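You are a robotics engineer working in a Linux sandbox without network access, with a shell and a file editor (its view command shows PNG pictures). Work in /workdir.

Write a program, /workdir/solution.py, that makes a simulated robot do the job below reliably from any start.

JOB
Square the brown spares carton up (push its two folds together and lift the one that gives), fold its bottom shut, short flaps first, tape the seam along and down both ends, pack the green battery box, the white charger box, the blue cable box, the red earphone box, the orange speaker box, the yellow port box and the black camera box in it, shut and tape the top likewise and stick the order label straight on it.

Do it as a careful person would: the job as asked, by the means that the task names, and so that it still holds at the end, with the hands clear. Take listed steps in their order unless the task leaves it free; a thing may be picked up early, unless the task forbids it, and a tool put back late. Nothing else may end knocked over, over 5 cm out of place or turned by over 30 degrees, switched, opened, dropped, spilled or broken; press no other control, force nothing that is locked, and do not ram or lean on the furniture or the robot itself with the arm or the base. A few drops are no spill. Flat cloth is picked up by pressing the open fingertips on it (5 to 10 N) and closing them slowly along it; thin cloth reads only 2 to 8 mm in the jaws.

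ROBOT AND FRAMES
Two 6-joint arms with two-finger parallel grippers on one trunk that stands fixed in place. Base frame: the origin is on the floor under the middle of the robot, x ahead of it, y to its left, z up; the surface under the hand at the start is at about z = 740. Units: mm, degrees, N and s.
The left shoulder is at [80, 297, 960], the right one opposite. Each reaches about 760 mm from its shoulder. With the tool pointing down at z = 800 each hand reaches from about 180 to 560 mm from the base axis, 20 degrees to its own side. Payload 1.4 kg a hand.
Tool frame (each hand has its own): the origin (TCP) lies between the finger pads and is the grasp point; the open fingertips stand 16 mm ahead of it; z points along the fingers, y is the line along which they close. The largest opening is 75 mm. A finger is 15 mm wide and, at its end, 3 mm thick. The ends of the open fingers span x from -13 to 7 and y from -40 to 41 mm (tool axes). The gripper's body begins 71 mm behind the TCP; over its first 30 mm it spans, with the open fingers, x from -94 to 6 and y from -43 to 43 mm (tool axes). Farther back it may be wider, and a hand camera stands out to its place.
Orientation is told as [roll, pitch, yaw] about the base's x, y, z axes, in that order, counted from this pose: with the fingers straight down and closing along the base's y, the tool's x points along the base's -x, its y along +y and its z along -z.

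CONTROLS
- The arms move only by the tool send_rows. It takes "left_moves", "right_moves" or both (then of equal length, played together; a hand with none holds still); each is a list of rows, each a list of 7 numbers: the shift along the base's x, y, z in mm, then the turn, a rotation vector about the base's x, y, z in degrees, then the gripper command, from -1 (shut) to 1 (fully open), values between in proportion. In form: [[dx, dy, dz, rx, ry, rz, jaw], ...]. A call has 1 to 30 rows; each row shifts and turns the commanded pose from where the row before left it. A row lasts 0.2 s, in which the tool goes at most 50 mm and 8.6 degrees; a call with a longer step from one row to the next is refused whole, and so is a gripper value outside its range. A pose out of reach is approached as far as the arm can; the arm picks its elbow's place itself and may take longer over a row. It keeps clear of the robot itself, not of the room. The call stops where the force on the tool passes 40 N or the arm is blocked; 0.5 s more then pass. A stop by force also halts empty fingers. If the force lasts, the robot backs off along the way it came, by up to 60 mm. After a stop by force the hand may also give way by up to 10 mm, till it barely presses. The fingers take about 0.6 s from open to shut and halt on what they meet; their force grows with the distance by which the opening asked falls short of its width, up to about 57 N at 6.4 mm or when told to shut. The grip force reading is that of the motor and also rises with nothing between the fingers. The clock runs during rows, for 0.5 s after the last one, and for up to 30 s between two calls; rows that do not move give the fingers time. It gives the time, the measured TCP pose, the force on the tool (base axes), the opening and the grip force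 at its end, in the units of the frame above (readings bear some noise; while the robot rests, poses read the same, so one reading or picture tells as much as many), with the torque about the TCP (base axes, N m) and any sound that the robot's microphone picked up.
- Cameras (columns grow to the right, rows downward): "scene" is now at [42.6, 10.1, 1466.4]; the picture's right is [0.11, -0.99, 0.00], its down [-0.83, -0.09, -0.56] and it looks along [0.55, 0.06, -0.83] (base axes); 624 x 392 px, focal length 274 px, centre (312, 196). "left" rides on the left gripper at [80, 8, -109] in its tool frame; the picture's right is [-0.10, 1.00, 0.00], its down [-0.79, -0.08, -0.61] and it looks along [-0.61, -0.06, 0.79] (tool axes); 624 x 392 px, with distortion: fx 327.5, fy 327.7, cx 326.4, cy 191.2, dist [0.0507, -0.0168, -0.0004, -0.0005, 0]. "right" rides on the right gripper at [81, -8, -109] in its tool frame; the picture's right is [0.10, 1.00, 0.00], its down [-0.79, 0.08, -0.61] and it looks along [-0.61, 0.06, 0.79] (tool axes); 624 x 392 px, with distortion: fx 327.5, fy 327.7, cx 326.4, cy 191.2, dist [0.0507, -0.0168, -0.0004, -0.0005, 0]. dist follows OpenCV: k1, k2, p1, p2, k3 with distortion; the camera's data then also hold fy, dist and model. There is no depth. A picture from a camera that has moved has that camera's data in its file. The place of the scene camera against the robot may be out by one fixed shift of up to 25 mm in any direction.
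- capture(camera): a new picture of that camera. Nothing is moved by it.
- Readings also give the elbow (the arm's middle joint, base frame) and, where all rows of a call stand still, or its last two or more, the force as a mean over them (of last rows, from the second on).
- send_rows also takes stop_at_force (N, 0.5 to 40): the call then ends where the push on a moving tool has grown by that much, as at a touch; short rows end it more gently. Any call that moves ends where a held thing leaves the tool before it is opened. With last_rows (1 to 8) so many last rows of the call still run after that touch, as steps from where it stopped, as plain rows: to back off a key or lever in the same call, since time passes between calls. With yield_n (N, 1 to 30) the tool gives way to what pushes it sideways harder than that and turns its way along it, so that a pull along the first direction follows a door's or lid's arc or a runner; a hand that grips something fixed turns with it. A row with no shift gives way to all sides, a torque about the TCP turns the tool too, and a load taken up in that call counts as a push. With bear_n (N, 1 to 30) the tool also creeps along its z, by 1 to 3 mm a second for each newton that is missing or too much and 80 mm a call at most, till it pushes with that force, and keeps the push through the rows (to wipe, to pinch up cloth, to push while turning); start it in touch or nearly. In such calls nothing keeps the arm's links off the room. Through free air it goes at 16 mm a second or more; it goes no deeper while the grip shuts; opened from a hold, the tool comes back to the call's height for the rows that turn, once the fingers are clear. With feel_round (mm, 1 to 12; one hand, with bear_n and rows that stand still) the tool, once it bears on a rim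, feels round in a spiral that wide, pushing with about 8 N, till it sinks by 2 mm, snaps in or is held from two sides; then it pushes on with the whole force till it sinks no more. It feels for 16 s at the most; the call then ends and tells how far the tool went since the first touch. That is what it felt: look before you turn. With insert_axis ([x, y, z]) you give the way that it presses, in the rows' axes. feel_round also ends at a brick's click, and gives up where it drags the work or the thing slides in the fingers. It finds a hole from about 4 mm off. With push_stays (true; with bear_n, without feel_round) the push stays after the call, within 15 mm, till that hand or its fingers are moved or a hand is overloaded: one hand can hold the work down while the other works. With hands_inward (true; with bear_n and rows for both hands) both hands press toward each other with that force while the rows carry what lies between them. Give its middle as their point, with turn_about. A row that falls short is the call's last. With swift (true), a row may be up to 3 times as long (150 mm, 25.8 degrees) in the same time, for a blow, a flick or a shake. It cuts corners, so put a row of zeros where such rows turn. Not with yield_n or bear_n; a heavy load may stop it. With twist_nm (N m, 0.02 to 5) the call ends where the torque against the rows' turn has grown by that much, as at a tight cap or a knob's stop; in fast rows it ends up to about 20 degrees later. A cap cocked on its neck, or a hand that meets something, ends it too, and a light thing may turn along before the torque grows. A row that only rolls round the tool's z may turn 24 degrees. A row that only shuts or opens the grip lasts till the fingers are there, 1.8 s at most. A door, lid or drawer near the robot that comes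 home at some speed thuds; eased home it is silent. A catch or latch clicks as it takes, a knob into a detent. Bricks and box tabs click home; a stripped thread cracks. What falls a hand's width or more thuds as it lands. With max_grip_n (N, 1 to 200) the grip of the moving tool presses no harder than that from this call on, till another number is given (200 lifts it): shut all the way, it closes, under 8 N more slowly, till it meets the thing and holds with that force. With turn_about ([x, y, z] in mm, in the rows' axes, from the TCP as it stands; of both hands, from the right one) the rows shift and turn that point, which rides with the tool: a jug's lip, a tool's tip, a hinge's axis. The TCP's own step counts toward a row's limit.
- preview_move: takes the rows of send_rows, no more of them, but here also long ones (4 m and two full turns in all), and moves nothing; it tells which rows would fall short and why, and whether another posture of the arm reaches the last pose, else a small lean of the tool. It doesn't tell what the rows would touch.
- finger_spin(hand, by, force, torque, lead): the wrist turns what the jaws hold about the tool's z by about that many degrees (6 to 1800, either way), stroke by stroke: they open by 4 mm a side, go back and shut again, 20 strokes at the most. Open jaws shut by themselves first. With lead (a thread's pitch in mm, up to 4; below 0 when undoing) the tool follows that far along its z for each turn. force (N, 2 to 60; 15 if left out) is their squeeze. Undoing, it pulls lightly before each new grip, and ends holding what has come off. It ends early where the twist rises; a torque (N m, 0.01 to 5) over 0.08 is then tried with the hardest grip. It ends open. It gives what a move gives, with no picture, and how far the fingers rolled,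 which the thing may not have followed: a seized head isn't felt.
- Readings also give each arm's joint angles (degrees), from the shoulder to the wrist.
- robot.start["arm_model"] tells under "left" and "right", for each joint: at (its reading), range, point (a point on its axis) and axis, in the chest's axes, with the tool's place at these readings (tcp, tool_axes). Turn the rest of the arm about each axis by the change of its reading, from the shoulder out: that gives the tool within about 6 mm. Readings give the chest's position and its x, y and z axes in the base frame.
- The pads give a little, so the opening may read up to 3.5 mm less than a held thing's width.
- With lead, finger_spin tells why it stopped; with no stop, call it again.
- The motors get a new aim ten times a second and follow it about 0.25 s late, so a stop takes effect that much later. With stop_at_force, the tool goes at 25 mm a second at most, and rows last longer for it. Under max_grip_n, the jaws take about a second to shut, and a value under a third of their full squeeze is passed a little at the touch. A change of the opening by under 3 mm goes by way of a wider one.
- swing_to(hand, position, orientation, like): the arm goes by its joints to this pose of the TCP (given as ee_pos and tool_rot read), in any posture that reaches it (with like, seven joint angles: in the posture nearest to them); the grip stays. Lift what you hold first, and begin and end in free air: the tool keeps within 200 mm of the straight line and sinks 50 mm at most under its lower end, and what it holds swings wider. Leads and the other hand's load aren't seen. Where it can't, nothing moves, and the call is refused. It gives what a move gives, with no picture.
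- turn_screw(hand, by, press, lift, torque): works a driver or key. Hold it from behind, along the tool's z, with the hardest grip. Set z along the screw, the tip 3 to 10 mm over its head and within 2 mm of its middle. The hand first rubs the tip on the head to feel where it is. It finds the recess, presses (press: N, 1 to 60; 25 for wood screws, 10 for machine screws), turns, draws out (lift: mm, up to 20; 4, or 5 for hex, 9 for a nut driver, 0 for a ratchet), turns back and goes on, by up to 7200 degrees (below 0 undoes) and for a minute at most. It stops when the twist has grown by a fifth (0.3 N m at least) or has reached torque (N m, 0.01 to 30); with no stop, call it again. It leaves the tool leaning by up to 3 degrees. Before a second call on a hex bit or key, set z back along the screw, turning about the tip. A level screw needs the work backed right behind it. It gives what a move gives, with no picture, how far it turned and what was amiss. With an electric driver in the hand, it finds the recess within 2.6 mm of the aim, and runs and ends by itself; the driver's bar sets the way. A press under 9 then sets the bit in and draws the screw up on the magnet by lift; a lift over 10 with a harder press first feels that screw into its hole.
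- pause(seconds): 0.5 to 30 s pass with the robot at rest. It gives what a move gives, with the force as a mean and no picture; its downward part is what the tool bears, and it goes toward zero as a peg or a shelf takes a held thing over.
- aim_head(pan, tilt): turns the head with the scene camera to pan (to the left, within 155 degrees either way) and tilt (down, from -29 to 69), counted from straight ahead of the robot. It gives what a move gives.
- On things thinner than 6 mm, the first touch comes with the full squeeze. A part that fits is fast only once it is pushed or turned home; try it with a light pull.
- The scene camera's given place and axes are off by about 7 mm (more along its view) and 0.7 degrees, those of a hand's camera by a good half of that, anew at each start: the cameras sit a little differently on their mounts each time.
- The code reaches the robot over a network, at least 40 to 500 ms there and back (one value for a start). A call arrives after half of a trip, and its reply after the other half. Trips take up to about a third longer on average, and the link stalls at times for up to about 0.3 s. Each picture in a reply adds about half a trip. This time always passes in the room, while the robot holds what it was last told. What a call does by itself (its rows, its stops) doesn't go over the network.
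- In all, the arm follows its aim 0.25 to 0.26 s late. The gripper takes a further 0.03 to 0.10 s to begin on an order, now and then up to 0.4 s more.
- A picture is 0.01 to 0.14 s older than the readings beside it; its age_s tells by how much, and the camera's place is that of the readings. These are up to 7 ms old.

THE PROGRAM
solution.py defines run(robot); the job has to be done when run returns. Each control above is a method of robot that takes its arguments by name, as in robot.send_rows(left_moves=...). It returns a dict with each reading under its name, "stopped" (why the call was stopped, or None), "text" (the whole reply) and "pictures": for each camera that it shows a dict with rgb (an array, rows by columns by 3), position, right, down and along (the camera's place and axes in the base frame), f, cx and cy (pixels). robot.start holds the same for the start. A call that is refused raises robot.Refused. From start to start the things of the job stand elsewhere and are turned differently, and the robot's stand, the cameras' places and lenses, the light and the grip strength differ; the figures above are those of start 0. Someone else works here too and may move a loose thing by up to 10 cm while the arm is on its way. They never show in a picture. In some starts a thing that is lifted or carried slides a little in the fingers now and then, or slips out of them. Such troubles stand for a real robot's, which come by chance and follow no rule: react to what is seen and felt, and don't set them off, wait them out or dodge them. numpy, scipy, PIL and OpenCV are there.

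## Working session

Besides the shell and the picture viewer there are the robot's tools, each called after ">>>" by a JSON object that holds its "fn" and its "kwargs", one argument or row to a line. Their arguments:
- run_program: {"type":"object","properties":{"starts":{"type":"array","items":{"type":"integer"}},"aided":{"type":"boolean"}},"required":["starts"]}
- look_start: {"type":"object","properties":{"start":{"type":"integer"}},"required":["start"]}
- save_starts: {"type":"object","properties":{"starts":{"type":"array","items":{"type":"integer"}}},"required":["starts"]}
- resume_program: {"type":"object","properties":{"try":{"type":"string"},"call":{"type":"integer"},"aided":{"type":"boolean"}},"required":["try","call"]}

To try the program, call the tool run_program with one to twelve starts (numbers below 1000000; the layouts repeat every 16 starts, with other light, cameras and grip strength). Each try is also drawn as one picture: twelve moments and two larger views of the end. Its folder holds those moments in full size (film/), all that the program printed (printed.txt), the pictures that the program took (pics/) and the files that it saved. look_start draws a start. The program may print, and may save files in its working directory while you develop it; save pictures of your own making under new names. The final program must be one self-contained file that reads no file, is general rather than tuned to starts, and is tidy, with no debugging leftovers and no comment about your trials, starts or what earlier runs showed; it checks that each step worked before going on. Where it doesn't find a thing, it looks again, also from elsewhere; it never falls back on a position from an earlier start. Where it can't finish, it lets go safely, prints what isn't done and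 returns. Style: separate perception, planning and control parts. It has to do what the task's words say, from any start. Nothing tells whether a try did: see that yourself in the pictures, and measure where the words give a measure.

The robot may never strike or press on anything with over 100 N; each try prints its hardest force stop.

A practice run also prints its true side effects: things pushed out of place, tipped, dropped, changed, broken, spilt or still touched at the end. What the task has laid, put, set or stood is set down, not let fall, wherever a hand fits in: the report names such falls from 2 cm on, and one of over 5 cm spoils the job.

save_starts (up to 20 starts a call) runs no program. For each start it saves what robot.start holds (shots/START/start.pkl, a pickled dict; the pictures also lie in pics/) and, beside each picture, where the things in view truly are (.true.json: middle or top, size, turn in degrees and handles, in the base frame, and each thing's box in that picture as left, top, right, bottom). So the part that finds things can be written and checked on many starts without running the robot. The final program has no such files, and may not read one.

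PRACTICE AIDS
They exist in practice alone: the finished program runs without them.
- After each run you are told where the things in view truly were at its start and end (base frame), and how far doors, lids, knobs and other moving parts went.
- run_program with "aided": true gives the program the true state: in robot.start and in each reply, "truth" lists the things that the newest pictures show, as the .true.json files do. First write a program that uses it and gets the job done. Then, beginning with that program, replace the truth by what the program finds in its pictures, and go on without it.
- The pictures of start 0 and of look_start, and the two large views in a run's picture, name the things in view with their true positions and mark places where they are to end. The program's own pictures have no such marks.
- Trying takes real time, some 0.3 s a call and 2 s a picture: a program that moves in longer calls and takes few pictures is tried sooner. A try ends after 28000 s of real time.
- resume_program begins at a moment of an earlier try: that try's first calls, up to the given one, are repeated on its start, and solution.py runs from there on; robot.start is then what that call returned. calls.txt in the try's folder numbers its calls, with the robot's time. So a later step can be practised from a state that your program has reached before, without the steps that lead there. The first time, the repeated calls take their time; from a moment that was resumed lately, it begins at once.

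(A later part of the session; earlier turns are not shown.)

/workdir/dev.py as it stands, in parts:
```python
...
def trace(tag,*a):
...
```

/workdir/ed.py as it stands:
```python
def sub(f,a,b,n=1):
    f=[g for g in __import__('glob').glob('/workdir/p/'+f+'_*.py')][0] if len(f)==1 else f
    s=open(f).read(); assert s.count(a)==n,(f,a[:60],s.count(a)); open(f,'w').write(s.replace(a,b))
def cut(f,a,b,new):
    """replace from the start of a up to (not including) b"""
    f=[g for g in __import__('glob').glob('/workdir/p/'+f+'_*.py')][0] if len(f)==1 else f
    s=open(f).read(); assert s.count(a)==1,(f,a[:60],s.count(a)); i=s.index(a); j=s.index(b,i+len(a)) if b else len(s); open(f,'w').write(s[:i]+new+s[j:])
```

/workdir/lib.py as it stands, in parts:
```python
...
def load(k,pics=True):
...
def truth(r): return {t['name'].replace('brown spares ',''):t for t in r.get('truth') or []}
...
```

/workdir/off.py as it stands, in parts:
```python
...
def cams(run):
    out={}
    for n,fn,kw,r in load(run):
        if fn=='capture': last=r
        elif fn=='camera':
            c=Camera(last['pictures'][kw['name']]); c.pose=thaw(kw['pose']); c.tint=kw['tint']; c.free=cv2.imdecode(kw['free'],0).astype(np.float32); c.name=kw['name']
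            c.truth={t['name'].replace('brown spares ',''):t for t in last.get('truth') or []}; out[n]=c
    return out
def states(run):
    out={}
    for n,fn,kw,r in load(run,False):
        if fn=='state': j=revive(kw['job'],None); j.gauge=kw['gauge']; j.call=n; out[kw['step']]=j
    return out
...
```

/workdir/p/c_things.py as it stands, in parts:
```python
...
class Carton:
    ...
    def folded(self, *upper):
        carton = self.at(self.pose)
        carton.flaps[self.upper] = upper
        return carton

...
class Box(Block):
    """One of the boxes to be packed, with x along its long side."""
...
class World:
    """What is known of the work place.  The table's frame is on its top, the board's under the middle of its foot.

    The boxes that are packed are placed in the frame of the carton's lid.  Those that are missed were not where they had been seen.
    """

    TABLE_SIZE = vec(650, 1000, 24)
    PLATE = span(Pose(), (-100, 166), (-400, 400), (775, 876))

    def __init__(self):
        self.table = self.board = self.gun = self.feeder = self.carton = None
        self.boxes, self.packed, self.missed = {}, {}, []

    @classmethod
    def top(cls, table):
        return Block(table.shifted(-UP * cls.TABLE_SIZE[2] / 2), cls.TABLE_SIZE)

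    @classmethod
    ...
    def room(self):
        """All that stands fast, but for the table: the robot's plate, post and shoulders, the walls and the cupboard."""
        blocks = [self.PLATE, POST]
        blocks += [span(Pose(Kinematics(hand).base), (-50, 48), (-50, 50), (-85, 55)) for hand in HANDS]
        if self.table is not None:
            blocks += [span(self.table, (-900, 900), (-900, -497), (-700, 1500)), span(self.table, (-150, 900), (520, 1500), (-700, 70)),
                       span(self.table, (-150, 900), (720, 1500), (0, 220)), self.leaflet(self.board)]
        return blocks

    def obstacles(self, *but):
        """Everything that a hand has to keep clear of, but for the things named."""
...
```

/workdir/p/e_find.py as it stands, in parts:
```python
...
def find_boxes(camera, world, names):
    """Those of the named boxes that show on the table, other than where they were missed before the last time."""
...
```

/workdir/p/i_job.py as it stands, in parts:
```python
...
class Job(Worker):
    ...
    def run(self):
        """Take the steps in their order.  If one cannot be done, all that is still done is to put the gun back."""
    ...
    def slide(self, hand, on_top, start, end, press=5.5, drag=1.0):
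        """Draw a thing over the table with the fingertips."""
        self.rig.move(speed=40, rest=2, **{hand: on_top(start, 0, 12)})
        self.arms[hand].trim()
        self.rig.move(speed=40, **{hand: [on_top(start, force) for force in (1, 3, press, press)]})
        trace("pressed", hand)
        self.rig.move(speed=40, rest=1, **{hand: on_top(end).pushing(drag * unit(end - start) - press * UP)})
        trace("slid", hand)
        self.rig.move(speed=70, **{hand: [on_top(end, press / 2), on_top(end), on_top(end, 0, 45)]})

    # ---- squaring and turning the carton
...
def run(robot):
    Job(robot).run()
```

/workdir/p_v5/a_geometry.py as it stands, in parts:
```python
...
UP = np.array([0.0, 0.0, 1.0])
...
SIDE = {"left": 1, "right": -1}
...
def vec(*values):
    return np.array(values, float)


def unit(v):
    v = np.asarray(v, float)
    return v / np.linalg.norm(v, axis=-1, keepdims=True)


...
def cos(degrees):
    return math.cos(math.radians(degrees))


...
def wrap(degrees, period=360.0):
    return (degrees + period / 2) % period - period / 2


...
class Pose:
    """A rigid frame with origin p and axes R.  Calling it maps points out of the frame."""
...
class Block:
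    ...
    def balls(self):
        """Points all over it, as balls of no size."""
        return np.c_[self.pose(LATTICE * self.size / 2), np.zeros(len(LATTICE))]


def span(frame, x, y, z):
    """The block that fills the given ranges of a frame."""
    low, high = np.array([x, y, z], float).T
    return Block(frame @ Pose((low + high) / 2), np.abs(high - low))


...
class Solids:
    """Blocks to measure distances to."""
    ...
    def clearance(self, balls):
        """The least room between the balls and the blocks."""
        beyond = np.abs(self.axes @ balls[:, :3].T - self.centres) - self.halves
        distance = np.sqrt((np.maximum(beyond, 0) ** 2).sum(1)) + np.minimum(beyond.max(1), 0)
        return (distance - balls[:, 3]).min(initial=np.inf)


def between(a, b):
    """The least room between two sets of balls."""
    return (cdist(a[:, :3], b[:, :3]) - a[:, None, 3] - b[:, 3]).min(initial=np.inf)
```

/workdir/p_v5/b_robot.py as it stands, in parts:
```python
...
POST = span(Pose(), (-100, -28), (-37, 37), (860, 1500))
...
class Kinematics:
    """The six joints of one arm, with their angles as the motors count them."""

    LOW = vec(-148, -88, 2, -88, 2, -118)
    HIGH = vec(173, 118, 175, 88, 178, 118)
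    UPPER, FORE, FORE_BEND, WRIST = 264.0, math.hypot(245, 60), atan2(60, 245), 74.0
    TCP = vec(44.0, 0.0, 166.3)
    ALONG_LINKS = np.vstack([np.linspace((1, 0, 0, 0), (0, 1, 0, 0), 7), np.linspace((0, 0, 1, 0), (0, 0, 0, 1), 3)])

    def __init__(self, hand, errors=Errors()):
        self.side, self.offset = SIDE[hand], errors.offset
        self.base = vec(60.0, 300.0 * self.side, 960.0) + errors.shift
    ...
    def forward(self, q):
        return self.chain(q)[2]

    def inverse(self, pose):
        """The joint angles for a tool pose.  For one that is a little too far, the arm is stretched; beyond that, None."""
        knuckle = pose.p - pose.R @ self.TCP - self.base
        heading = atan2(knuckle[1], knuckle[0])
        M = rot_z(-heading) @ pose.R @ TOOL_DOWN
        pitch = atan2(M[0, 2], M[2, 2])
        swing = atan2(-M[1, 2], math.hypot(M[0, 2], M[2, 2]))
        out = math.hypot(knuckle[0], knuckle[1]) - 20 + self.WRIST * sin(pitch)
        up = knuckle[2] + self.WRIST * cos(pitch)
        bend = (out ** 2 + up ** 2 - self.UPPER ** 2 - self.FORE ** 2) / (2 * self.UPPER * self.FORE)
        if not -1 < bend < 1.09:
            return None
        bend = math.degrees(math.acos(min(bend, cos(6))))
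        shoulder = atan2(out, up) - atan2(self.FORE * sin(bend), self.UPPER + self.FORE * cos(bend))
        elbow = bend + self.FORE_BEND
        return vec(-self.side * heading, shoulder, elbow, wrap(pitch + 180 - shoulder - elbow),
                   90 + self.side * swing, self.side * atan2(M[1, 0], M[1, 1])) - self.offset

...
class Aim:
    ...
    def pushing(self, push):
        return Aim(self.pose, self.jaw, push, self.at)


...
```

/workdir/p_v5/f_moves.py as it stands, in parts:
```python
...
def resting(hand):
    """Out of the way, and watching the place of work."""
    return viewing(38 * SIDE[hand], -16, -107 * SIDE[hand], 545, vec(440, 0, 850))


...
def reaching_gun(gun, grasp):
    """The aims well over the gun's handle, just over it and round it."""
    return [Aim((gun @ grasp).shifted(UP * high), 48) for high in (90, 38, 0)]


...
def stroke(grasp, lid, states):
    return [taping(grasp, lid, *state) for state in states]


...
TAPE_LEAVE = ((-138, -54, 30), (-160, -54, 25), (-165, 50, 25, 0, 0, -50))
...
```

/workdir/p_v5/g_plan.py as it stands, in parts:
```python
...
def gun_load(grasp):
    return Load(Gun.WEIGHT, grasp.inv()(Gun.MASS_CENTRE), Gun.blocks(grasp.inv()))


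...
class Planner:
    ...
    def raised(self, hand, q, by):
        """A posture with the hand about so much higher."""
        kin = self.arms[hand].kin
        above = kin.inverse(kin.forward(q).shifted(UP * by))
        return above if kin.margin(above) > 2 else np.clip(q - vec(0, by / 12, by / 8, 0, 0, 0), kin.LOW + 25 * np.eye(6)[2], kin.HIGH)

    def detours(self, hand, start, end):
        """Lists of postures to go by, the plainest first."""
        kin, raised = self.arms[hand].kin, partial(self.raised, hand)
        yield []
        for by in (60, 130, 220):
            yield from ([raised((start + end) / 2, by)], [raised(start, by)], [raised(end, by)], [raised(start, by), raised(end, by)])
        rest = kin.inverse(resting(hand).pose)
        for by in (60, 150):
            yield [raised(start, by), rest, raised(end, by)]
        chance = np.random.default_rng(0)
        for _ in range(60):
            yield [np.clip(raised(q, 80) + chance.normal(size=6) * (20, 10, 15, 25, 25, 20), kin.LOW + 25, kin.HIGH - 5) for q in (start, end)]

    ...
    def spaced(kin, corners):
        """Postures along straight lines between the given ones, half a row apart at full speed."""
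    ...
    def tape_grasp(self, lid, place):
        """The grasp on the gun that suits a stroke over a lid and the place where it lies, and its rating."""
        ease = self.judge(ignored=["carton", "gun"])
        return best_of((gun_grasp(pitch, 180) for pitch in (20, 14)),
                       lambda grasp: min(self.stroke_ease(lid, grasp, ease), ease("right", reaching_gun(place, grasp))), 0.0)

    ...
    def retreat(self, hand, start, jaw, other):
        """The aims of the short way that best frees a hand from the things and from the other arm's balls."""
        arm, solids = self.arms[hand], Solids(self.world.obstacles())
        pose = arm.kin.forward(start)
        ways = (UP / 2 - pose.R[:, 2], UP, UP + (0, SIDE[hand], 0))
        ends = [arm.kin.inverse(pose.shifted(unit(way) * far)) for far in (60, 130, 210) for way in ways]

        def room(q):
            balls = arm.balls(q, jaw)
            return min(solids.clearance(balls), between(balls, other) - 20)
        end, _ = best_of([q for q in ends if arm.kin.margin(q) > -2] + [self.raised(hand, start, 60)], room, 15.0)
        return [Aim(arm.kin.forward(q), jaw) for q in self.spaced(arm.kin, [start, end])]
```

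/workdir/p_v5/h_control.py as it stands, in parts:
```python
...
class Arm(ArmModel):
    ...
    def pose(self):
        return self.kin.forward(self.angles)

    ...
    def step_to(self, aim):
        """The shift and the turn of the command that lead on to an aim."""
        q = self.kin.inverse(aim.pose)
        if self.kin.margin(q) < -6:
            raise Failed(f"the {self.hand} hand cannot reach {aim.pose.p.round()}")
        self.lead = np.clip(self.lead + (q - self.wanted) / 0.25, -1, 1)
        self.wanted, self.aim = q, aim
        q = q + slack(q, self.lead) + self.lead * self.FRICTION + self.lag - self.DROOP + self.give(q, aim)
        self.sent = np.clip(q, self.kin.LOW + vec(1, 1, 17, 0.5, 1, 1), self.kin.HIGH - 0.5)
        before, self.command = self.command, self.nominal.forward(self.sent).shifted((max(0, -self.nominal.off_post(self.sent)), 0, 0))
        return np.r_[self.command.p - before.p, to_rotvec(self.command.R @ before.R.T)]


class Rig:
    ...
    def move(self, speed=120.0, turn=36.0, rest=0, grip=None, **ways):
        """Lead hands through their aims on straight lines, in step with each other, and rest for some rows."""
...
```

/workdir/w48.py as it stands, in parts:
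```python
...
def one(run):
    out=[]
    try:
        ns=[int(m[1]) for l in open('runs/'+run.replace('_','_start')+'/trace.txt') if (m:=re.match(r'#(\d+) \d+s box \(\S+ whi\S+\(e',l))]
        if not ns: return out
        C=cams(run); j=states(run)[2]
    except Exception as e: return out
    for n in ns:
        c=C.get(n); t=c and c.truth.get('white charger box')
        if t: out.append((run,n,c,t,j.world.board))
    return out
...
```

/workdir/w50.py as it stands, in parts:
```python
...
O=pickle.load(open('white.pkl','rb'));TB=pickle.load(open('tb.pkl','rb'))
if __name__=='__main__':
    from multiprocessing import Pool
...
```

```bash
cd /workdir && cat > w52.py <<'E'
import glob,re
from off import *
def one(run):
    try:
        ns=sorted({int(m[1]) for l in open('runs/'+run.replace('_','_start')+'/trace.txt') if (m:=re.match(r'#(\d+) \d+s boxes \(\S+ whi',l))})
        j=states(run)[2]; C=cams(run); c=C[ns[0]]
    except Exception as e: return None
    w=j.world; old=w.boxes.get('white'); w.boxes={}
    f=find_boxes(c,w,list(Box.SIZES)); out=[]
    for k,t in c.truth.items():
        n=k.split()[0]
        if n in Box.SIZES:
            b=f.get(n); e=(np.linalg.norm((b.pose.p-t['centre'])[:2]),abs(wrap(b.pose.yaw-t['yaw']-90,180))) if b else (-1,-1)
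            if e[0]>12 or e[1]>10 or e[0]<0: out.append((n,np.round(e)))
    return run,out
if __name__=='__main__':
    from multiprocessing import Pool
    R=[p.split('/')[1].replace('start','') for p in sorted(glob.glob('runs/07[0349]*_*'))]
    O=[o for o in Pool(2).map(one,R) if o]; print(len(O))
    for r,o in O:
        if o: print(r,o)
E
OMP_NUM_THREADS=1 timeout 550 python3 w52.py | head -24
```

```text
48
070_60 [('red', array([668.,  69.]))]
070_61 [('blue', array([12.,  2.])), ('orange', array([11., 74.])), ('red', array([617.,  19.]))]
070_62 [('black', array([15., 86.])), ('red', array([598.,   2.]))]
070_63 [('red', array([649.,  76.]))]
070_64 [('red', array([711.,  79.]))]
070_65 [('red', array([581.,  12.]))]
070_66 [('orange', array([ 4., 73.])), ('black', array([ 3., 19.])), ('red', array([727.,  85.]))]
070_67 [('red', array([691.,  15.]))]
070_68 [('red', array([728.,   0.]))]
070_69 [('green', array([16.,  1.])), ('white', array([15.,  1.])), ('blue', array([19.,  1.])), ('red', array([16.,  1.])), ('orange', array([20.,  0.])), ('yellow', array([13.,  4.])), ('black', array([18.,  2.])), ('red', array([724.,  15.]))]
070_70 [('green', array([12.,  0.])), ('red', array([14.,  1.])), ('orange', array([12.,  0.])), ('black', array([14.,  1.])), ('red', array([718.,  32.]))]
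070_71 [('orange', array([12., 76.]))]
073_75 [('red', array([590.,  15.]))]
073_84 [('red', array([723.,   1.]))]
073_85 [('red', array([723.,  14.]))]
073_86 [('red', array([719.,  32.]))]
073_88 [('red', array([688.,  14.]))]
073_89 [('red', array([701.,  31.]))]
073_90 [('red', array([662.,   0.]))]
073_91 [('red', array([590.,  14.]))]
073_92 [('black', array([11., 85.])), ('red', array([664.,  68.]))]
073_94 [('orange', array([10., 72.])), ('red', array([602.,   4.]))]
073_95 [('red', array([649.,  76.]))]
```

```bash
cd /workdir && sed -i "s/if n in Box.SIZES:/if n in Box.SIZES and 'box' in k:/" w52.py && OMP_NUM_THREADS=1 timeout 550 python3 w52.py | grep -E "white|-1" | cut -c1-200; grep -h "blocked" runs/079_*/printed.txt | sort | uniq -c; cat t.sh; grep -n "route" runs/079_start123/trace.txt | head -5
```

```text
070_69 [('green', array([16.,  1.])), ('white', array([15.,  1.])), ('blue', array([19.,  1.])), ('red', array([16.,  1.])), ('orange', array([20.,  0.])), ('yellow', array([13.,  4.])), ('black', arr
      1 #213 434s !! stopped in row 8 (left hand): the arm was blocked (hand on something outside); the commanded pose is now the measured one
      1 #230 559s !! stopped in row 7 (left hand): the arm was blocked (hand on something outside); the commanded pose is now the measured one
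      1 #334 667s !! stopped in row 8 (left hand): the arm was blocked (hand on something outside); the commanded pose is now the measured one
      1 #336 670s !! stopped in row 2 (left hand): the arm was blocked (hand on something outside); the commanded pose is now the measured one
      1 #337 673s !! stopped in row 1 (left hand): the arm was blocked (hand on something outside); the commanded pose is now the measured one
      1 #338 675s !! stopped in row 1 (left hand): the arm was blocked (hand on something outside); the commanded pose is now the measured one
      1 #339 676s !! stopped in row 1 (left hand): the arm was blocked (hand on something outside); the commanded pose is now the measured one
      1 #340 678s !! stopped in row 1 (left hand): the arm was blocked (hand on something outside); the commanded pose is now the measured one
      1 #341 679s !! stopped in row 1 (left hand): the arm was blocked (hand on something outside); the commanded pose is now the measured one
      1 #342 681s !! stopped in row 1 (left hand): the arm was blocked (hand on something outside); the commanded pose is now the measured one
      1 #343 681s !! stopped in row 1 (left hand): the arm was blocked (hand on something outside); the commanded pose is now the measured one
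      1 #344 683s !! stopped in row 1 (left hand): the arm was blocked (hand on something outside); the commanded pose is now the measured one
      1 #345 685s !! stopped in row 1 (left hand): the arm was blocked (hand on something outside); the commanded pose is now the measured one
      1 #356 750s !! stopped in row 5 (left hand): the arm was blocked (hand on something outside); the commanded pose is now the measured one
      1 Drawing back, as stopped in row 1 (left hand): the arm was blocked (hand on something outside); the commanded pose is now the measured one.
      1 Drawing back, as stopped in row 5 (left hand): the arm was blocked (hand on something outside); the commanded pose is now the measured one.
      1 Drawing back, as stopped in row 7 (left hand): the arm was blocked (hand on something outside); the commanded pose is now the measured one.
      1 Drawing back, as stopped in row 8 (left hand): the arm was blocked (hand on something outside); the commanded pose is now the measured one.
      4 While drawing back, stopped in row 1 (left hand): the arm was blocked (hand on something outside); the commanded pose is now the measured one.
      1 While drawing back, stopped in row 2 (left hand): the arm was blocked (hand on something outside); the commanded pose is now the measured one.
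      1 While drawing back, stopped in row 8 (left hand): the arm was blocked (hand on something outside); the commanded pose is now the measured one.
#!/bin/bash
# t.sh RUN START FROM TO [exclude regex]
awk -v a=$3 -v b=$4 '{n=substr($1,2)+0; if(n>=a&&n<=b)print}' runs/$(printf %03d $1)_start$2/trace.txt | grep -Ev "choose|${5:-XXX}" | sed -E 's/^(#[0-9]+) [0-9]+s/\1/; s/\(real.*//; s/F\[ */F[/g; s/  +/ /g' | cut -c1-${W:-220}
109:#182 414s route right -5
```

```bash
cd /workdir && ./t.sh 79 123 178 192 | head -30; cat w45.py; grep -n "TAPE_LEAVE\|TAPE_CUT" p/f_moves.py; grep -n "def stroke" -B3 -A14 p/f_moves.py
```

```text
#179 !! heard: snap
#182 route right -5
#183 !! right hand out of reach, approached as far as the arm can: row 7 (row 7: the arm would meet the robot's body; short by 15.0 mm and 3.0 degrees)
#183 failed the right hand fell short of its way
#184 !! right hand out of reach, approached as far as the arm can: row 1 (row 1: the arm would meet the robot's body; short by 34.0 mm and 6.0 degrees)
#186 !! right hand out of reach, approached as far as the arm can: row 1 (row 1: the arm would meet the robot's body; short by 38.0 mm and 7.0 degrees)
#187 !! right hand out of reach, approached as far as the arm can: row 1 (row 1: the arm would meet the robot's body; short by 34.0 mm and 6.0 degrees)
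#188 !! right hand out of reach, approached as far as the arm can: row 1 (row 1: the arm would meet the robot's body; short by 39.0 mm and 7.0 degrees)
#189 !! right hand out of reach, approached as far as the arm can: row 1 (row 1: the arm would meet the robot's body; short by 35.0 mm and 6.0 degrees)
#191 !! right hand out of reach, approached as far as the arm can: row 1 (row 1: the arm would meet the robot's body; short by 39.0 mm and 7.0 degrees)
#191 == 8 stand the carton upright 
#191 == 9 draw the carton near 
#191 == 10 pack the green box 
#191 == 11 pack the blue box 
#191 == 12 pack the yellow box 
#191 == 13 pack the red box 
#191 == 14 pack the white box 
#191 == 15 pack the black box 
#191 == 16 pack the orange box 
#191 == 17 fold the short flaps of the top 
#191 == 18 turn the top's seam to the gun 
#191 == 19 shut and tape the top 
#191 == 20 stick the label on 
#191 == 21 put the tape gun back 
#192 !! right hand out of reach, approached as far as the arm can: row 1 (row 1: the arm would meet the robot's body; short by 42.0 mm and 5.0 degrees) | heard: thud, thud, thud
#192 failed the right hand fell short of its way
# w45.py RUN hand calls : commanded rows
import sys
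from off import *
run,h,cs=sys.argv[1:4]; cs=list(map(int,cs.split(','))); K=Kinematics(h); S=states(run)
for n,fn,kw,r in load(run,False):
    if fn=='start': C=Pose(r[h+'_ee_pos'],from_rpy(*r[h+'_tool_rot']))
    if fn=='swing_to' and kw['hand']==h: C=Pose(kw['position'],from_rpy(*kw['orientation']))
    if fn!='send_rows': continue
    rows=kw.get(h+'_moves',[]); room=World().room()
    for k,row in enumerate(rows):
        C=Pose(C.p+row[:3],from_rotvec(np.array(row[3:6]))@C.R)
        if n in cs and k<int(sys.argv[4]):
            q=K.inverse(C); B=K.balls(q,0) if q is not None else None
            print('  r',k+1,fmt(C.p),'q',q is not None and fmt(q),'step',fmt(np.array(row[:6])),B is not None and 'plate/post/shL/shR '+fmt(np.array([Solids([b]).clearance(B) for b in room])),'guard %d'%Solids([World.PLATE]).clearance(carried(C,GUARD)))
    M=Pose(r[h+'_ee_pos'],from_rpy(*r[h+'_tool_rot']))
    if n in cs: print(run,n,len(rows),'meas',fmt(M.p),'q',fmt(np.delete(r[h+'_joint angles'],2)),'gap',np.round(C.gap(M),1),fmt(C.p-M.p),'F',r[h+'_wrist_force'],r['stopped'])
    if r['stopped'] or h+' hand out of reach' in r['text']: C=M
158:TAPE_CUT = tuple((-136, -54, lean, 5) for lean in (43, 38, 33, 28))
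159:TAPE_LEAVE = ((-138, -54, 30), (-160, -54, 25), (-165, 50, 25, 0, 0, -50))
160:TAPE_CORNERS = (*TAPE_APPROACH[:2], *TAPE_ON, TAPE_ALONG[-1], *TAPE_OUT[2:], TAPE_IN[-1], *TAPE_LEAVE[1:])
143-    return Aim(gun @ grasp, 0.0, lid.R @ (push_along, 0, push_up), grasp.inv()(Gun.ROLLER))
144-
145-
146:def stroke(grasp, lid, states):
147-    return [taping(grasp, lid, *state) for state in states]
148-
149-
150-TAPE_APPROACH = ((168, 54, 22), (163, -51, 15), (149, -51, 15))
151-TAPE_STICK = ((136, -51, 15), (136, -51, 15, -2), (136, -51, 15, -4), (136, -51, 15, -5))
152-TAPE_UP = ((136, -28, 16, -5.5), (136, -3, 18, -5.5), (136, 5, 20, -3), (136, 10, 21, -1), *[(132, 15, 22)] * 3, (125, 14, 22))
153-TAPE_ON = ((72, 12, 22, 0, -6),)
154-TAPE_BACK = ((105, 12, 22, 0, -6), (105, 12, 22, 0, -7))
155-TAPE_ALONG = ((60, 12, 26, -1, -6), (-100, 12, 38, -1, -6))
156-TAPE_OUT = ((-116, 12, 43, -1, -3), (-127, 12, 47, -1, -1), (-140, 8, 50, -1, 0), (-144, -12, 52, 0, -0.5))
157-TAPE_IN = ((-136, -14, 52, 2), (-136, -14, 52, 4), (-136, -26, 52, 5), (-136, -54, 52, 5, -1))
158-TAPE_CUT = tuple((-136, -54, lean, 5) for lean in (43, 38, 33, 28))
159-TAPE_LEAVE = ((-138, -54, 30), (-160, -54, 25), (-165, 50, 25, 0, 0, -50))
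160-TAPE_CORNERS = (*TAPE_APPROACH[:2], *TAPE_ON, TAPE_ALONG[-1], *TAPE_OUT[2:], TAPE_IN[-1], *TAPE_LEAVE[1:])
```

```bash
cd /workdir && sed -n 12,40p off.py; cat > w53.py <<'E'
from off import *
run='079_123'; S=states(run); j=S[7]; P=j.planner; w=j.world
L={n:r for n,fn,kw,r in load(run,False) if fn=='send_rows'}
lid=w.carton.lid; grasp,_=P.tape_grasp(lid,j.gun_parking); w.carton=w.carton.folded(90,90,90,90); w.gun=None
a=j.arms['right']; a.load=gun_load(grasp); l=j.arms['left']
q0=a.kin.inverse(stroke(grasp,lid,TAPE_LEAVE)[-1].pose); print(q0,np.delete(L[181]['right_joint angles'],2))
goal=reaching_gun(j.gun_parking,grasp)[0]; q1=a.kin.inverse(goal.pose); print(q1)
other=l.balls(l.kin.inverse(resting('left').pose),0); O=w.obstacles(); print(len(O),len(w.room()))
for k,v in enumerate(P.detours('right',q0,q1)):
    if k>14: break
    path=P.spaced(a.kin,[q0,*v,q1]); C=np.array([[Solids([b]).clearance(a.balls(q,30)) for b in O]+[between(a.balls(q,30),other)] for q in path])
    i=C.min(1).argmin(); print(k,len(path),'first',C[0].min().round(),C[0].argmin(),'worst',i,C[i].min().round(),C[i].argmin(),'top',max(a.kin.forward(q).p[2] for q in path).round(), C.min(1)[:8].round())
E
OMP_NUM_THREADS=1 timeout 550 python3 w53.py
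```

```text
        elif fn=='camera':
            c=Camera(last['pictures'][kw['name']]); c.pose=thaw(kw['pose']); c.tint=kw['tint']; c.free=cv2.imdecode(kw['free'],0).astype(np.float32); c.name=kw['name']
            c.truth={t['name'].replace('brown spares ',''):t for t in last.get('truth') or []}; out[n]=c
    return out
def states(run):
    out={}
    for n,fn,kw,r in load(run,False):
        if fn=='state': j=revive(kw['job'],None); j.gauge=kw['gauge']; j.call=n; out[kw['step']]=j
    return out
def wall(cam,lid,end,sc=3):
    Y,Z=np.meshgrid(np.arange(-95,95,1/sc)*end,np.arange(10,-115,-1/sc))
    im=sample(cam.rgb,cam.project(lid(np.dstack([np.full_like(Y,end*123.5),Y,Z])))); im=np.ascontiguousarray((255*(im/255)**.7).astype(np.uint8))
    for z in range(0,-105,-10): r=(10-z)*sc; cv2.line(im,(60*sc,r),(65*sc,r),(0,255,255),1); cv2.putText(im,str(-z),(50*sc,r+4),0,.4,(0,0,255),1)
    cv2.line(im,(95*sc,0),(95*sc,20),(0,255,255),1)
    return im
def lidview(cam,lid,sc=2):
    X,Y=np.meshgrid(np.arange(-140,140,1/sc),np.arange(95,-95,-1/sc))
    im=sample(cam.rgb,cam.project(lid(np.dstack([X,Y,0*X])))); return np.ascontiguousarray((255*(im/255)**.7).astype(np.uint8))
[ 83.4  -8.8  97.5  19.4 124.5 -10.1] [ 84.   -8.7  97.6  18.2 125.5  -9.6]
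[-36.9   3.2 137.1  37.   69.9  89.4]
29 8
0 62 first 39.0 28 worst 5 -2.0 17 top 1166.0 [39. 28. 16.  6. -0. -2.  1. -0.]
1 58 first 39.0 28 worst 46 -2.0 20 top 1166.0 [39. 28. 17.  8. -1. -1.  0. -1.]
2 67 first 39.0 28 worst 27 -2.0 28 top 1226.0 [39. 51. 63. 73. 84. 94. 82. 71.]
3 66 first 39.0 28 worst 9 -2.0 17 top 1166.0 [39. 28. 18.  9.  1. -1.  4. -1.]
4 71 first 39.0 28 worst 27 -2.0 20 top 1226.0 [39. 51. 63. 73. 84. 94. 83. 73.]
5 58 first 39.0 28 worst 12 -2.0 28 top 1166.0 [39. 30. 22. 14.  6. -1. -1. -1.]
6 76 first 39.0 28 worst 49 -2.0 20 top 1296.0 [39. 51. 62. 72. 81. 91. 96. 95.]
7 71 first 39.0 28 worst 22 -2.0 20 top 1166.0 [39. 29. 20. 12.  5. -1. -0.  2.]
8 85 first 39.0 28 worst 51 9.0 28 top 1296.0 [39. 51. 62. 72. 81. 91. 96. 95.]
9 58 first 39.0 28 worst 41 -1.0 26 top 1172.0 [39. 35. 31. 26. 22. 21. 18. 16.]
10 83 first 39.0 28 worst 61 -2.0 28 top 1457.0 [ 39.  56.  72.  89. 106. 106. 106. 106.]
11 63 first 39.0 28 worst 9 -2.0 25 top 1166.0 [39. 31. 24. 18. 10.  4. -0. -1.]
12 81 first 39.0 28 worst 68 4.0 4 top 1457.0 [ 39.  56.  72.  89. 106. 106. 106. 106.]
13 96 first 39.0 28 worst 59 -30.0 0 top 1226.0 [39. 51. 63. 73. 84. 94. 79. 76.]
14 115 first 39.0 28 worst 67 -29.0 3 top 1376.0 [ 39.  56.  74.  92. 106. 106. 105. 106.]
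```

```bash
cd /workdir && cat > e1.py <<'E'
from ed import *
sub('c','''    PLATE = span(Pose(), (-100, 166), (-400, 400), (775, 876))
''','''    PLATE = span(Pose(), (-100, 166), (-400, 400), (775, 876))
    HEAD = span(Pose(), (-100, 110), (-110, 110), (1370, 1800))
''')
sub('c',"the robot's plate, post and shoulders","the robot's plate, post, head and shoulders")
sub('c',"blocks = [self.PLATE, POST]","blocks = [self.PLATE, POST, self.HEAD]")
sub('g','''        for by in (60, 130, 220):
            yield from ([raised((start + end) / 2, by)], [raised(start, by)], [raised(end, by)], [raised(start, by), raised(end, by)])
''','''        rise = kin.forward(end).p[2] - kin.forward(start).p[2]
        for by in (60, 130, 220):
            yield from ([raised((start + end) / 2, by)], [raised(start, by)], [raised(end, by)], [raised(start, by), raised(end, by)])
            yield [raised(start, by / 2 + max(rise, 0)), raised(end, by / 2 - min(rise, 0))]
''')
sub('b','LOW = vec(-148, -88, 2, -88, 2, -118)','LOW = vec(-148, -88, 27, -88, 2, -118)')
sub('b','min(bend, cos(6))','min(bend, cos(13))')
sub('b','''    """The six joints of one arm, with their angles as the motors count them."""
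''','''    """The six joints of one arm, with their angles as the motors count them.  The elbow is kept from going quite straight."""
''')
sub('h','vec(1, 1, 17, 0.5, 1, 1)','vec(1, 1, -1, 0.5, 1, 1)')
sub('i','''        self.rig.move(speed=40, **{hand: [on_top(start, force) for force in (1, 3, press, press)]})
        trace("pressed", hand)
        self.rig.move(speed=40, rest=1, **{hand: on_top(end).pushing(drag * unit(end - start) - press * UP)})
        trace("slid", hand)
        self.rig.move(speed=70, **{hand: [on_top(end, press / 2), on_top(end), on_top(end, 0, 45)]})
''','''        drawn = on_top(end).pushing(drag * unit(end - start) - press * UP)
        self.rig.move(speed=40, **{hand: [*[on_top(start, force) for force in (1, 3, press, press, press)], drawn, drawn, drawn,
                                          on_top(end, press / 2), on_top(end)]})
        trace("slid", hand)
        self.rig.move(speed=70, **{hand: on_top(end, 0, 45)})
''')
sub('g','ways = (UP / 2 - pose.R[:, 2], UP, UP + (0, SIDE[hand], 0))','ways = (UP / 2 - pose.R[:, 2], UP, UP + (0, SIDE[hand], 0), vec(1, SIDE[hand], 0))')
E
PYTHONPATH=. python3 e1.py; OMP_NUM_THREADS=1 timeout 550 python3 w53.py | sed -n 4,16p;  OMP_NUM_THREADS=1 python3 w45.py 079_123 right 183,184 8 | cut -c1-200; grep -n "def slide" -A22 p/g_plan.py
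```

```text
0 62 first 21.0 2 worst 5 -2.0 18 top 1166.0 [21. 28. 16.  6. -0. -2.  1. -0.]
1 58 first 21.0 2 worst 46 -2.0 21 top 1166.0 [21. 28. 17.  8. -1. -1.  0. -1.]
2 67 first 21.0 2 worst 5 -24.0 2 top 1226.0 [ 21.   9.  -3. -15. -23. -24. -13.  -3.]
3 66 first 21.0 2 worst 9 -2.0 18 top 1166.0 [21. 28. 18.  9.  1. -1.  4. -1.]
4 71 first 21.0 2 worst 5 -24.0 2 top 1226.0 [ 21.   9.  -3. -15. -23. -24. -14.  -5.]
5 66 first 21.0 2 worst 3 -8.0 2 top 1261.0 [21. 11.  1. -8. -0. 12. 20. 25.]
6 58 first 21.0 2 worst 12 -2.0 29 top 1166.0 [21. 26. 22. 14.  6. -1. -1. -1.]
7 76 first 21.0 2 worst 14 -50.0 2 top 1296.0 [ 21.  10.  -1. -12. -20. -23. -26. -28.]
8 71 first 21.0 2 worst 22 -2.0 21 top 1166.0 [21. 27. 20. 12.  5. -1. -0.  2.]
9 85 first 21.0 2 worst 14 -50.0 2 top 1296.0 [ 21.  10.  -1. -12. -20. -23. -26. -28.]
10 72 first 21.0 2 worst 6 -26.0 2 top 1307.0 [ 21.  10.  -1. -12. -21. -24. -26. -18.]
11 58 first 21.0 2 worst 41 -1.0 27 top 1172.0 [21. 21. 25. 26. 22. 21. 18. 16.]
12 83 first 21.0 2 worst 10 -39.0 2 top 1457.0 [ 21.   6.  -9. -23. -30. -31. -33. -39.]
  r 1 [201,102,1229] q [85,-8,91,18,124,-16] step [-7,18,0,-5,-3,5] plate/post/shL/shR [278,77,-23,267,154] guard 262
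  r 2 [195,106,1255] q [86,-6,85,21,123,-21] step [-6,4,26,-2,-4,3] plate/post/shL/shR [294,74,-45,284,155] guard 288
  r 3 [187,108,1286] q [87,-4,77,25,121,-28] step [-8,3,31,-2,-5,3] plate/post/shL/shR [295,71,-64,307,156] guard 320
  r 4 [179,109,1316] q [88,-2,70,28,120,-34] step [-8,0,30,-2,-5,3] plate/post/shL/shR [296,67,-71,331,157] guard 351
  r 5 [171,107,1345] q [89,-1,62,32,119,-41] step [-8,-2,29,-2,-5,3] plate/post/shL/shR [296,61,-77,355,157] guard 381
  r 6 [162,103,1372] q [90,1,55,36,117,-47] step [-9,-4,27,-1,-6,3] plate/post/shL/shR [296,55,-83,381,157] guard 411
  r 7 [165,99,1386] q [90,3,50,39,116,-50] step [2,-4,14,-1,-3,1] plate/post/shL/shR [296,58,-80,395,157] guard 426
  r 8 [185,90,1370] q [86,1,54,39,115,-43] step [20,-9,-16,1,6,-3] plate/post/shL/shR [296,76,-64,388,157] guard 407
079_123 183 30 meas [161,107,1344] q [90,1,58,38,117,-44] gap [380.9 123.5] [252,-213,-190] F [-0.4, -5.2, -13.3] None
  r 1 [164,97,1376] q [90,0,56,34,118,-46] step [3,-10,33,6,-2,-1] plate/post/shL/shR [296,56,-82,387,157] guard 410
079_123 184 1 meas [161,109,1340] q [90,2,58,39,117,-44] gap [38.2  6.8] [3,-12,36] F [0.6, -3.1, -11.8] None
470:    def slide(self, box):
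471-        """The hand, its move and the place to which a box that cannot be taken is drawn: if it may be, one where it can.  Or None."""
472-        slides = itertools.islice(self.slides(box), 12)
473-        return best_of(slides, lambda slide: any(self.grasps(slide[-1])), 1)[0]
474-
475:    def slides(self, box):
476-        ease, things = self.judge(ignored=[box.name]), Solids(self.world.obstacles("table", box.name))
477-        nearer, least = self.nearer(box.pose.p + (0, 50, 0)), min(things.clearance(box.balls) - 1, 20)
478-        pulls = sorted(itertools.product(range(30, 151, 20), range(-105, 106, 15)), key=lambda pull: -pull[0] * (0.3 + cos(pull[1])))
479-        for hand in (nearer, OTHER[nearer]):
480-            heading = self.heading(hand, box.pose.p)
481-            postures = [from_rpy(0, -pitch, heading + turn) @ rot_z(spin)
482-                        for turn in (0, -25, 25, -50, 50) for pitch in (25, 35, 45, 52, 58, 65, 15) for spin in (90, -90)]
483-            postures = [R for R in postures if ease(hand, [sliding(R, box.top, 0, high) for high in (0, 45)]) > 0]
484-            for far, turn in pulls if postures else ():
485-                way = [box.at(box.pose.shifted(rot_z(heading + turn) @ (-far * share, 0, 0))) for share in np.linspace(0, 1, 6)]
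486-                if min(things.clearance(stage.balls) for stage in way) > least and self.world.on_table(way[-1].corners) > 10:
487-                    points = np.linspace(*slide_points(box, way[-1]), 3)
488-                    R, rating = best_of(postures, lambda R: ease(hand, [sliding(R, point) for point in points]))
489-                    if rating > 0:
490-                        yield hand, partial(sliding, R), way[-1]
491-
492-    def retreat(self, hand, start, jaw, other):
493-        """The aims of the short way that best frees a hand from the things and from the other arm's balls."""
494-        arm, solids = self.arms[hand], Solids(self.world.obstacles())
495-        pose = arm.kin.forward(start)
496-        ways = (UP / 2 - pose.R[:, 2], UP, UP + (0, SIDE[hand], 0), vec(1, SIDE[hand], 0))
497-        ends = [arm.kin.inverse(pose.shifted(unit(way) * far)) for far in (60, 130, 210) for way in ways]
```

```bash
cd /workdir && sed -i 's/HEAD = span(Pose(), (-100, 110), (-110, 110), (1370, 1800))/HEAD = span(Pose(), (-100, 65), (-90, 90), (1410, 1600))/' p/c_things.py; sed -i 's/if k>14/if k>16/' w53.py; OMP_NUM_THREADS=1 timeout 550 python3 w53.py | sed -n 4,22p | cut -c1-70;  OMP_NUM_THREADS=1 python3 w45.py 079_123 right 183 8 | cut -c1-200 | sed 's/.*shR//'
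```

```text
0 62 first 39.0 29 worst 5 -2.0 18 top 1166.0 [39. 28. 16.  6. -0. -2.
1 58 first 39.0 29 worst 46 -2.0 21 top 1166.0 [39. 28. 17.  8. -1. -1
2 67 first 39.0 29 worst 27 -2.0 29 top 1226.0 [39. 51. 54. 45. 37. 30
3 66 first 39.0 29 worst 9 -2.0 18 top 1166.0 [39. 28. 18.  9.  1. -1.
4 71 first 39.0 29 worst 27 -2.0 21 top 1226.0 [39. 51. 54. 45. 37. 30
5 66 first 39.0 29 worst 53 4.0 5 top 1261.0 [39. 49. 57. 50. 60. 56. 
6 58 first 39.0 29 worst 12 -2.0 29 top 1166.0 [39. 30. 22. 14.  6. -1
7 76 first 39.0 29 worst 49 -2.0 21 top 1296.0 [39. 51. 56. 47. 40. 34
8 71 first 39.0 29 worst 22 -2.0 21 top 1166.0 [39. 29. 20. 12.  5. -1
9 85 first 39.0 29 worst 14 0.0 2 top 1296.0 [39. 51. 56. 47. 40. 34. 
10 72 first 39.0 29 worst 58 4.0 5 top 1307.0 [39. 50. 55. 47. 39. 33.
11 58 first 39.0 29 worst 41 -1.0 27 top 1172.0 [39. 35. 31. 26. 22. 2
12 83 first 39.0 29 worst 61 -2.0 29 top 1457.0 [39. 56. 48. 37. 26. 1
13 63 first 39.0 29 worst 9 -2.0 26 top 1166.0 [39. 31. 24. 18. 10.  4
14 81 first 39.0 29 worst 68 4.0 5 top 1457.0 [39. 56. 48. 37. 26. 18.
15 80 first 39.0 29 worst 11 3.0 2 top 1362.0 [39. 50. 55. 47. 40. 33.
16 96 first 39.0 29 worst 59 -30.0 0 top 1226.0 [39. 51. 54. 45. 37. 3
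 [278,77,23,267,154] guard 262
 [294,74,1,284,155] guard 288
 [295,71,-19,307,156] guard 320
 [296,67,-26,331,157] guard 351
 [296,61,-32,355,157] guard 381
 [296,55,-38,381,157] guard 411
 [296,58,-35,395,157] guard 426
 [296,76,-19,388,157] guard 407
079_123 183 30 meas [161,107,1344] q [90,1,58,38,117,-44] gap [380.9 123.5] [252,-213,-190] F [-0.4, -5.2, -13.3] None
```

```bash
cd /workdir && cat >> w53.py <<'E'
import time
def show(v):
    path=P.spaced(a.kin,[q0,*v,q1]); C=np.array([[Solids([b]).clearance(a.balls(q,30)) for b in O] for q in path]); print(C.min(1).round().astype(int)[::2],C.argmin(1)[::6])
print('---')
D=list(P.detours('right',q0,q1)); show(D[5]); print(D[5])
for sh in (.6,.7,.8):
  for by in (30,65):
    m=q0+(q1-q0)*sh; show([P.raised('right',q0,by),P.raised('right',m,by+1166-a.kin.forward(m).p[2])])
E
OMP_NUM_THREADS=1 timeout 550 python3 w53.py | sed -n '/---/,$p'
```

```text
---
[ 39  57  60  52  48  49  53  56  61  68  78  90 105 121 139 143 141 128 106  81  59  37  22  13   8   6   4   4   7   6   7  11  17] [29 29 29 29 29  4  5  5  5  5  5]
[array([ 83.4,  -6.8,  88.7,  26.2, 124.5, -10.1]), array([-36.9, -25.2,  94.5,  37. ,  69.9,  89.4])]
[ 39  57  57  64  67  74  84  95 107 123 140 141 139 137 135 138 140 140 112  85  60  37  16   0   5  13  17  20  31  32  24] [29 29 29 29  4  4 29 29 21 21  5]
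[ 39  55  39  27  42  53  66  80  94 107 120 131 142 139 136 133 131 134 136 139 141 131 103  77  53  31  14  11  17  22  24  32  31  24] [29  2  2  2  2  4  4 29 29 19 21  5]
[ 39  57  58  61  63  69  78  87  98 113 130 143 141 139 137 135 135 138 139 126 110  84  61  41  30  32  30  33  32  25  21] [29 29 29 29  4  4  5 29 19 21  5]
[ 39  55  39  27  43  55  69  83  98 112 125 137 144 141 138 136 134 131 132 134 137 131 119 108  97  75  54  40  38  34  35  30  24  21] [29  2  2  2  4  4  4  5  5 19 21  5]
[ 39  57  59  58  58  62  69  76  86  98 112 129 143 141 139 138 136 133 117 106  94  82  72  63  56  48  41  32  26  22  21] [29 29 29 29  4  4  5  5  5  5  5]
[ 39  55  39  27  44  57  72  87 103 117 131 144 145 143 141 138 136 134 132 129 118 107  95  84  73  65  57  50  43  37  29  24  21  21] [29  2  2  2  4  4  4  5  5  5  5  5]
```

```bash
cd /workdir && cat > e1.py <<'E'
from ed import *
sub('g','''        rise = kin.forward(end).p[2] - kin.forward(start).p[2]
''','''        top = max(kin.forward(q).p[2] for q in (start, end))
''')
sub('g','''            yield [raised(start, by / 2 + max(rise, 0)), raised(end, by / 2 - min(rise, 0))]
''','''            for shares in ((0, 0.75), (0.25, 1)):
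                yield [raised(q, top + by / 2 - kin.forward(q).p[2]) for q in start + np.outer(shares, end - start)]
''')
sub('g','kin.LOW + 25 * np.eye(6)[2], kin.HIGH)','kin.LOW, kin.HIGH)')
sub('g','kin.LOW + 25, kin.HIGH - 5)','kin.LOW + 10, kin.HIGH - 5)')
E
PYTHONPATH=. python3 e1.py; OMP_NUM_THREADS=1 timeout 560 python3 fake.py 0:32 'WARN|failed|CRASH|Stopped|route' | cut -c1-160 | head -50
```

```text
0(0) 2:Stopped at step 3, as 'Pic' object has no attribute 'silhouette'.
1(1) 2:Stopped at step 3, as 'Pic' object has no attribute 'silhouette'.
2(2) 2:Stopped at step 3, as 'Pic' object has no attribute 'silhouette'.
3(3) 2:Stopped at step 3, as 'Pic' object has no attribute 'free'.
4(4) 2:Stopped at step 3, as 'Pic' object has no attribute 'silhouette'.
5(5) 2:Stopped at step 3, as 'Pic' object has no attribute 'silhouette'.
6(6) 2:Stopped at step 3, as 'Pic' object has no attribute 'silhouette'.
7(7) 2:Stopped at step 3, as 'Pic' object has no attribute 'free'.
8(8) 2:Stopped at step 3, as 'Pic' object has no attribute 'silhouette'.
9(9) 2:Stopped at step 3, as 'Pic' object has no attribute 'free'.
10(10) 2:Stopped at step 3, as 'Pic' object has no attribute 'silhouette'.
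11(11) 2:Stopped at step 3, as 'Pic' object has no attribute 'silhouette'.
12(12) 2:Stopped at step 3, as 'Pic' object has no attribute 'free'.
13(13) 2:Stopped at step 3, as 'Pic' object has no attribute 'silhouette'.
14(14) 2:Stopped at step 3, as 'Pic' object has no attribute 'silhouette'.
15(15) 2:Stopped at step 3, as 'Pic' object has no attribute 'free'.
16(0) 2:Stopped at step 3, as 'Pic' object has no attribute 'silhouette'.
17(1) 2:Stopped at step 3, as 'Pic' object has no attribute 'silhouette'.
18(2) 2:Stopped at step 3, as 'Pic' object has no attribute 'silhouette'.
19(3) 2:Stopped at step 3, as 'Pic' object has no attribute 'free'.
20(4) 2:Stopped at step 3, as 'Pic' object has no attribute 'silhouette'.
21(5) 2:Stopped at step 3, as 'Pic' object has no attribute 'silhouette'.
22(6) 10:Stopped at step 11, as 'Pic' object has no attribute 'silhouette'.
23(7) 2:Stopped at step 3, as 'Pic' object has no attribute 'free'.
24(8) 2:Stopped at step 3, as 'Pic' object has no attribute 'silhouette'.
25(9) 2:Stopped at step 3, as 'Pic' object has no attribute 'free'.
26(10) 2:Stopped at step 3, as 'Pic' object has no attribute 'silhouette'.
27(11) 2:Stopped at step 3, as 'Pic' object has no attribute 'silhouette'.
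28(12) 2:Stopped at step 3, as 'Pic' object has no attribute 'free'.
29(13) 2:Stopped at step 3, as 'Pic' object has no attribute 'silhouette'.
30(14) 2:Stopped at step 3, as 'Pic' object has no attribute 'silhouette'.
31(15) 2:Stopped at step 3, as 'Pic' object has no attribute 'free'.
```

```bash
cd /workdir && sed -n 19,62p p/f_moves.py; grep -n "== [34] " runs/079_start91/trace.txt; W=260 ./t.sh 79 91 30 75 'box|route|over |took|put|lowered|shifting' | head -40
```

```text
CAGE = 48.0
RISING = ((16, 20), (22, 17), (30, 12), (40, 9), (50, 6))


def rising_fold(corner):
    """Where the fold that gives is at a corner angle, and the direction from there to the other fold."""
    fold = vec(0, -Carton.LONG / 2 - Carton.WIDE * cos(corner), Carton.CARD + Carton.WIDE * sin(corner))
    return fold, unit(vec(0, Carton.LONG / 2, Carton.CARD) - fold)


def bracing(pitch, ground, corner, force=0.0, gap=0.0, high=0.0):
    """The left fingertips against the fold that stays down: on the table, or so high on the wall above it."""
    R = ground.R @ from_rpy(-np.interp(corner, (40, 60, 95), (20, 30, 38)), pitch, 0)
    inset = high * cos(corner) / sin(corner) if corner > 45 else 0.0
    push = -force * rising_fold(corner)[1] * (1, 1, 0) - UP * (0.0 if high else 1.5)
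    return touch(ground((0, Carton.LONG / 2 + 5 + gap - inset, high + 8 * sin(abs(pitch)) - 1.4)), R, ground.R @ push)


def caging(pitch, lean, ground, corner, force=0.0, down=0.0, gap=0.0, high=0.0):
    """The open right hand over the fold that gives, with its outer finger behind that fold."""
    fold, inward = rising_fold(corner)
    lean = np.interp(corner, (12, 30, 90, 140), (lean, 24, 24, 14))
    depth = np.interp(corner, (0, 30), (6.5 - 8 * sin(abs(pitch)), CAGE * sin(lean) - 4))
    out = max((Carton.CARD - depth * cos(corner)) / sin(corner), -0.4 * depth) if corner > 30 else -2.0
    return touch(ground(fold + (0, -out - gap, high - depth)), ground.R @ from_rpy(lean, pitch, 0),
                 ground.R @ inward * force - UP * down, CAGE, -1)


# Ways to pinch the carton: the middle between the hands, and the length and the slope of the line between them.
# Held behind its middle, the carton goes over by its own weight.
TO_RAISE, TO_TIP = ((-28, 0, 0), Carton.LONG, -0.04), ((-40, 0, -8), Carton.LONG, 0)
TO_SWIVEL, BY_LONG_WALLS = ((0, 0, 22), Carton.LONG, 0), ((0, 0, 22), Carton.WIDE, 0)


def pinching(hand, hold, lean, first, last, frame, turned=0.0, force=0.0, gap=0.0):
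    """Fingertips on a wall.  They turn with the carton from their first pitch on, but not beyond the last."""
    side, (middle, length, slope) = SIDE[hand], hold
    outward = side * vec(0, 1, slope)
    point = frame(middle + outward * (length / 2 + 6 + gap)) + UP * 0.6 * max(gap - 8, 0)
    return touch(point, frame.R @ from_rpy(-side * lean, min(first, last - turned), 0), force * (0.06 * UP - frame.R @ outward))


def tumbling(carton, goal):
    """The carton's frames, each with its turn, as it goes over forward, just clear of the table, and on to a place."""
30:#64 140s == 3 square the carton up (real 117 cpu 5)
79:#179 386s == 4 stand the carton bottom up (real 302 cpu 9)
#32 gun 1 0.82 0.98 0.93 [402,-304,769]/6(e3,5,0/1)
#33 label 0.89 1.00 [656,-307,815]/-37(e-3,2,0/0)
#34 work [430,5,740] -35 10
#34 parking [330,-304,769]/56 13
#34 == 2 clear the place of work 
#64 == 3 square the carton up 
#67 pressed L(miss[-4,0,0] F[0.4 0. -8. ] w7.4)
#68 slid L(miss[-3,-6,1] F[0. 4.6 -9.4] w7.0)
#73 carton 3 0.89 0.74 [440,13,747] h-91 Z[1,0,0] a2 f[0,0,0,0] TRUE e[-2,-2,-1] r[0,0,1] a2 
```

```bash
cd /workdir && grep -n "find_box" fake.py; W=260 ./t.sh 79 91 73 135 'box|route|over |took|put|lowered|shifting' | head -36; grep -n "SNAP" dev.py | head
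```

```text
24:def find_box(c,b,r): return 1.0,b
#73 carton 3 0.89 0.74 [440,13,747] h-91 Z[1,0,0] a2 f[0,0,0,0] TRUE e[-2,-2,-1] r[0,0,1] a2 
#76 pressed L(miss[-5,1,0] F[0.5 -0.1 -8. ] w7.1)
#77 slid L(miss[-5,-2,1] F[0.6 4.4 -8. ] w6.8)
#82 carton 3 0.89 0.75 [443,36,747] h-90 Z[1,0,0] a2 f[0,0,0,0] TRUE e[-2,-2,0] r[0,0,1] a2 
#82 squaring (-10) (-20 24) [0,0,0] 12
#84 check 0.81 0.81 [443,36,747] h-90 Z[1,0,0] a2 f[0,0,0,0] TRUE e[-2,-2,0] r[0,0,1] a2 
#87 squeezed 4 L(miss[-2,8,0] F[0.5 -7.7 -3.2] w0.0) R(miss[3,9,3] F[-1.2 3.3 3.8] w48.5)
#90 squeezed 1.45 L(miss[-2,8,0] F[0.5 -7.7 -3.2] w0.0) R(miss[0,10,3] F[-1.2 3.1 4.2] w48.7)
#91 squeezed 1.45 L(miss[-6,-26,6] F[-0.1 -0.1 0. ] w0.0) R(miss[-5,30,3] F[-0.5 -0.9 1.6] w48.5)
#91 failed the fingers have slipped off the carton's folds
#101 carton 3 0.89 0.63 [441,-3,747] h-87 Z[1,0,0] a2 f[0,0,0,0] TRUE e[-2,0,0] r[0,0,1] a2 
#102 gun 1 0.84 0.97 0.93 [402,-304,769]/6(e3,4,0/1)
#105 pressed L(miss[-7,1,0] F[0.6 -0.1 -8. ] w7.3)
#106 slid L(miss[-3,1,1] F[0.1 3.3 -9.5] w6.9)
#111 carton 3 0.89 0.63 [442,37,747] h-88 Z[1,0,0] a2 f[0,0,0,0] TRUE e[-2,-2,-1] r[0,0,1] a2 
#111 squaring (-10) (-20 24) [0,0,0] 12
#113 check 0.82 0.82 [442,37,747] h-88 Z[1,0,0] a2 f[0,0,0,0] TRUE e[-2,-2,0] r[0,0,1] a2 
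#116 squeezed 4 L(miss[-3,7,0] F[0.7 -7.5 -2.6] w0.0) R(miss[0,8,2] F[-1.1 3.5 3.5] w48.3)
#117 squeezed 4 L(miss[-4,-25,8] F[-0.2 -0.3 -0.5] w0.0) R(miss[-6,29,3] F[-0. -0. -0.] w47.9)
#117 failed the fingers have slipped off the carton's folds
#127 carton 3 0.90 0.63 [439,3,747] h-87 Z[1,0,0] a2 f[0,0,0,0] TRUE e[-2,-1,0] r[0,0,1] a2 
#128 gun 1 0.84 0.96 0.93 [402,-304,769]/6(e3,4,0/1)
#131 pressed L(miss[-4,1,0] F[0.2 0. -7.8] w6.2)
#132 slid L(miss[-1,0,1] F[0. 3.6 -8.8] w5.7)
99:    if tag in SNAP and D['job']:
100:        for c in SNAP[tag]: D['job'].look(c)
```

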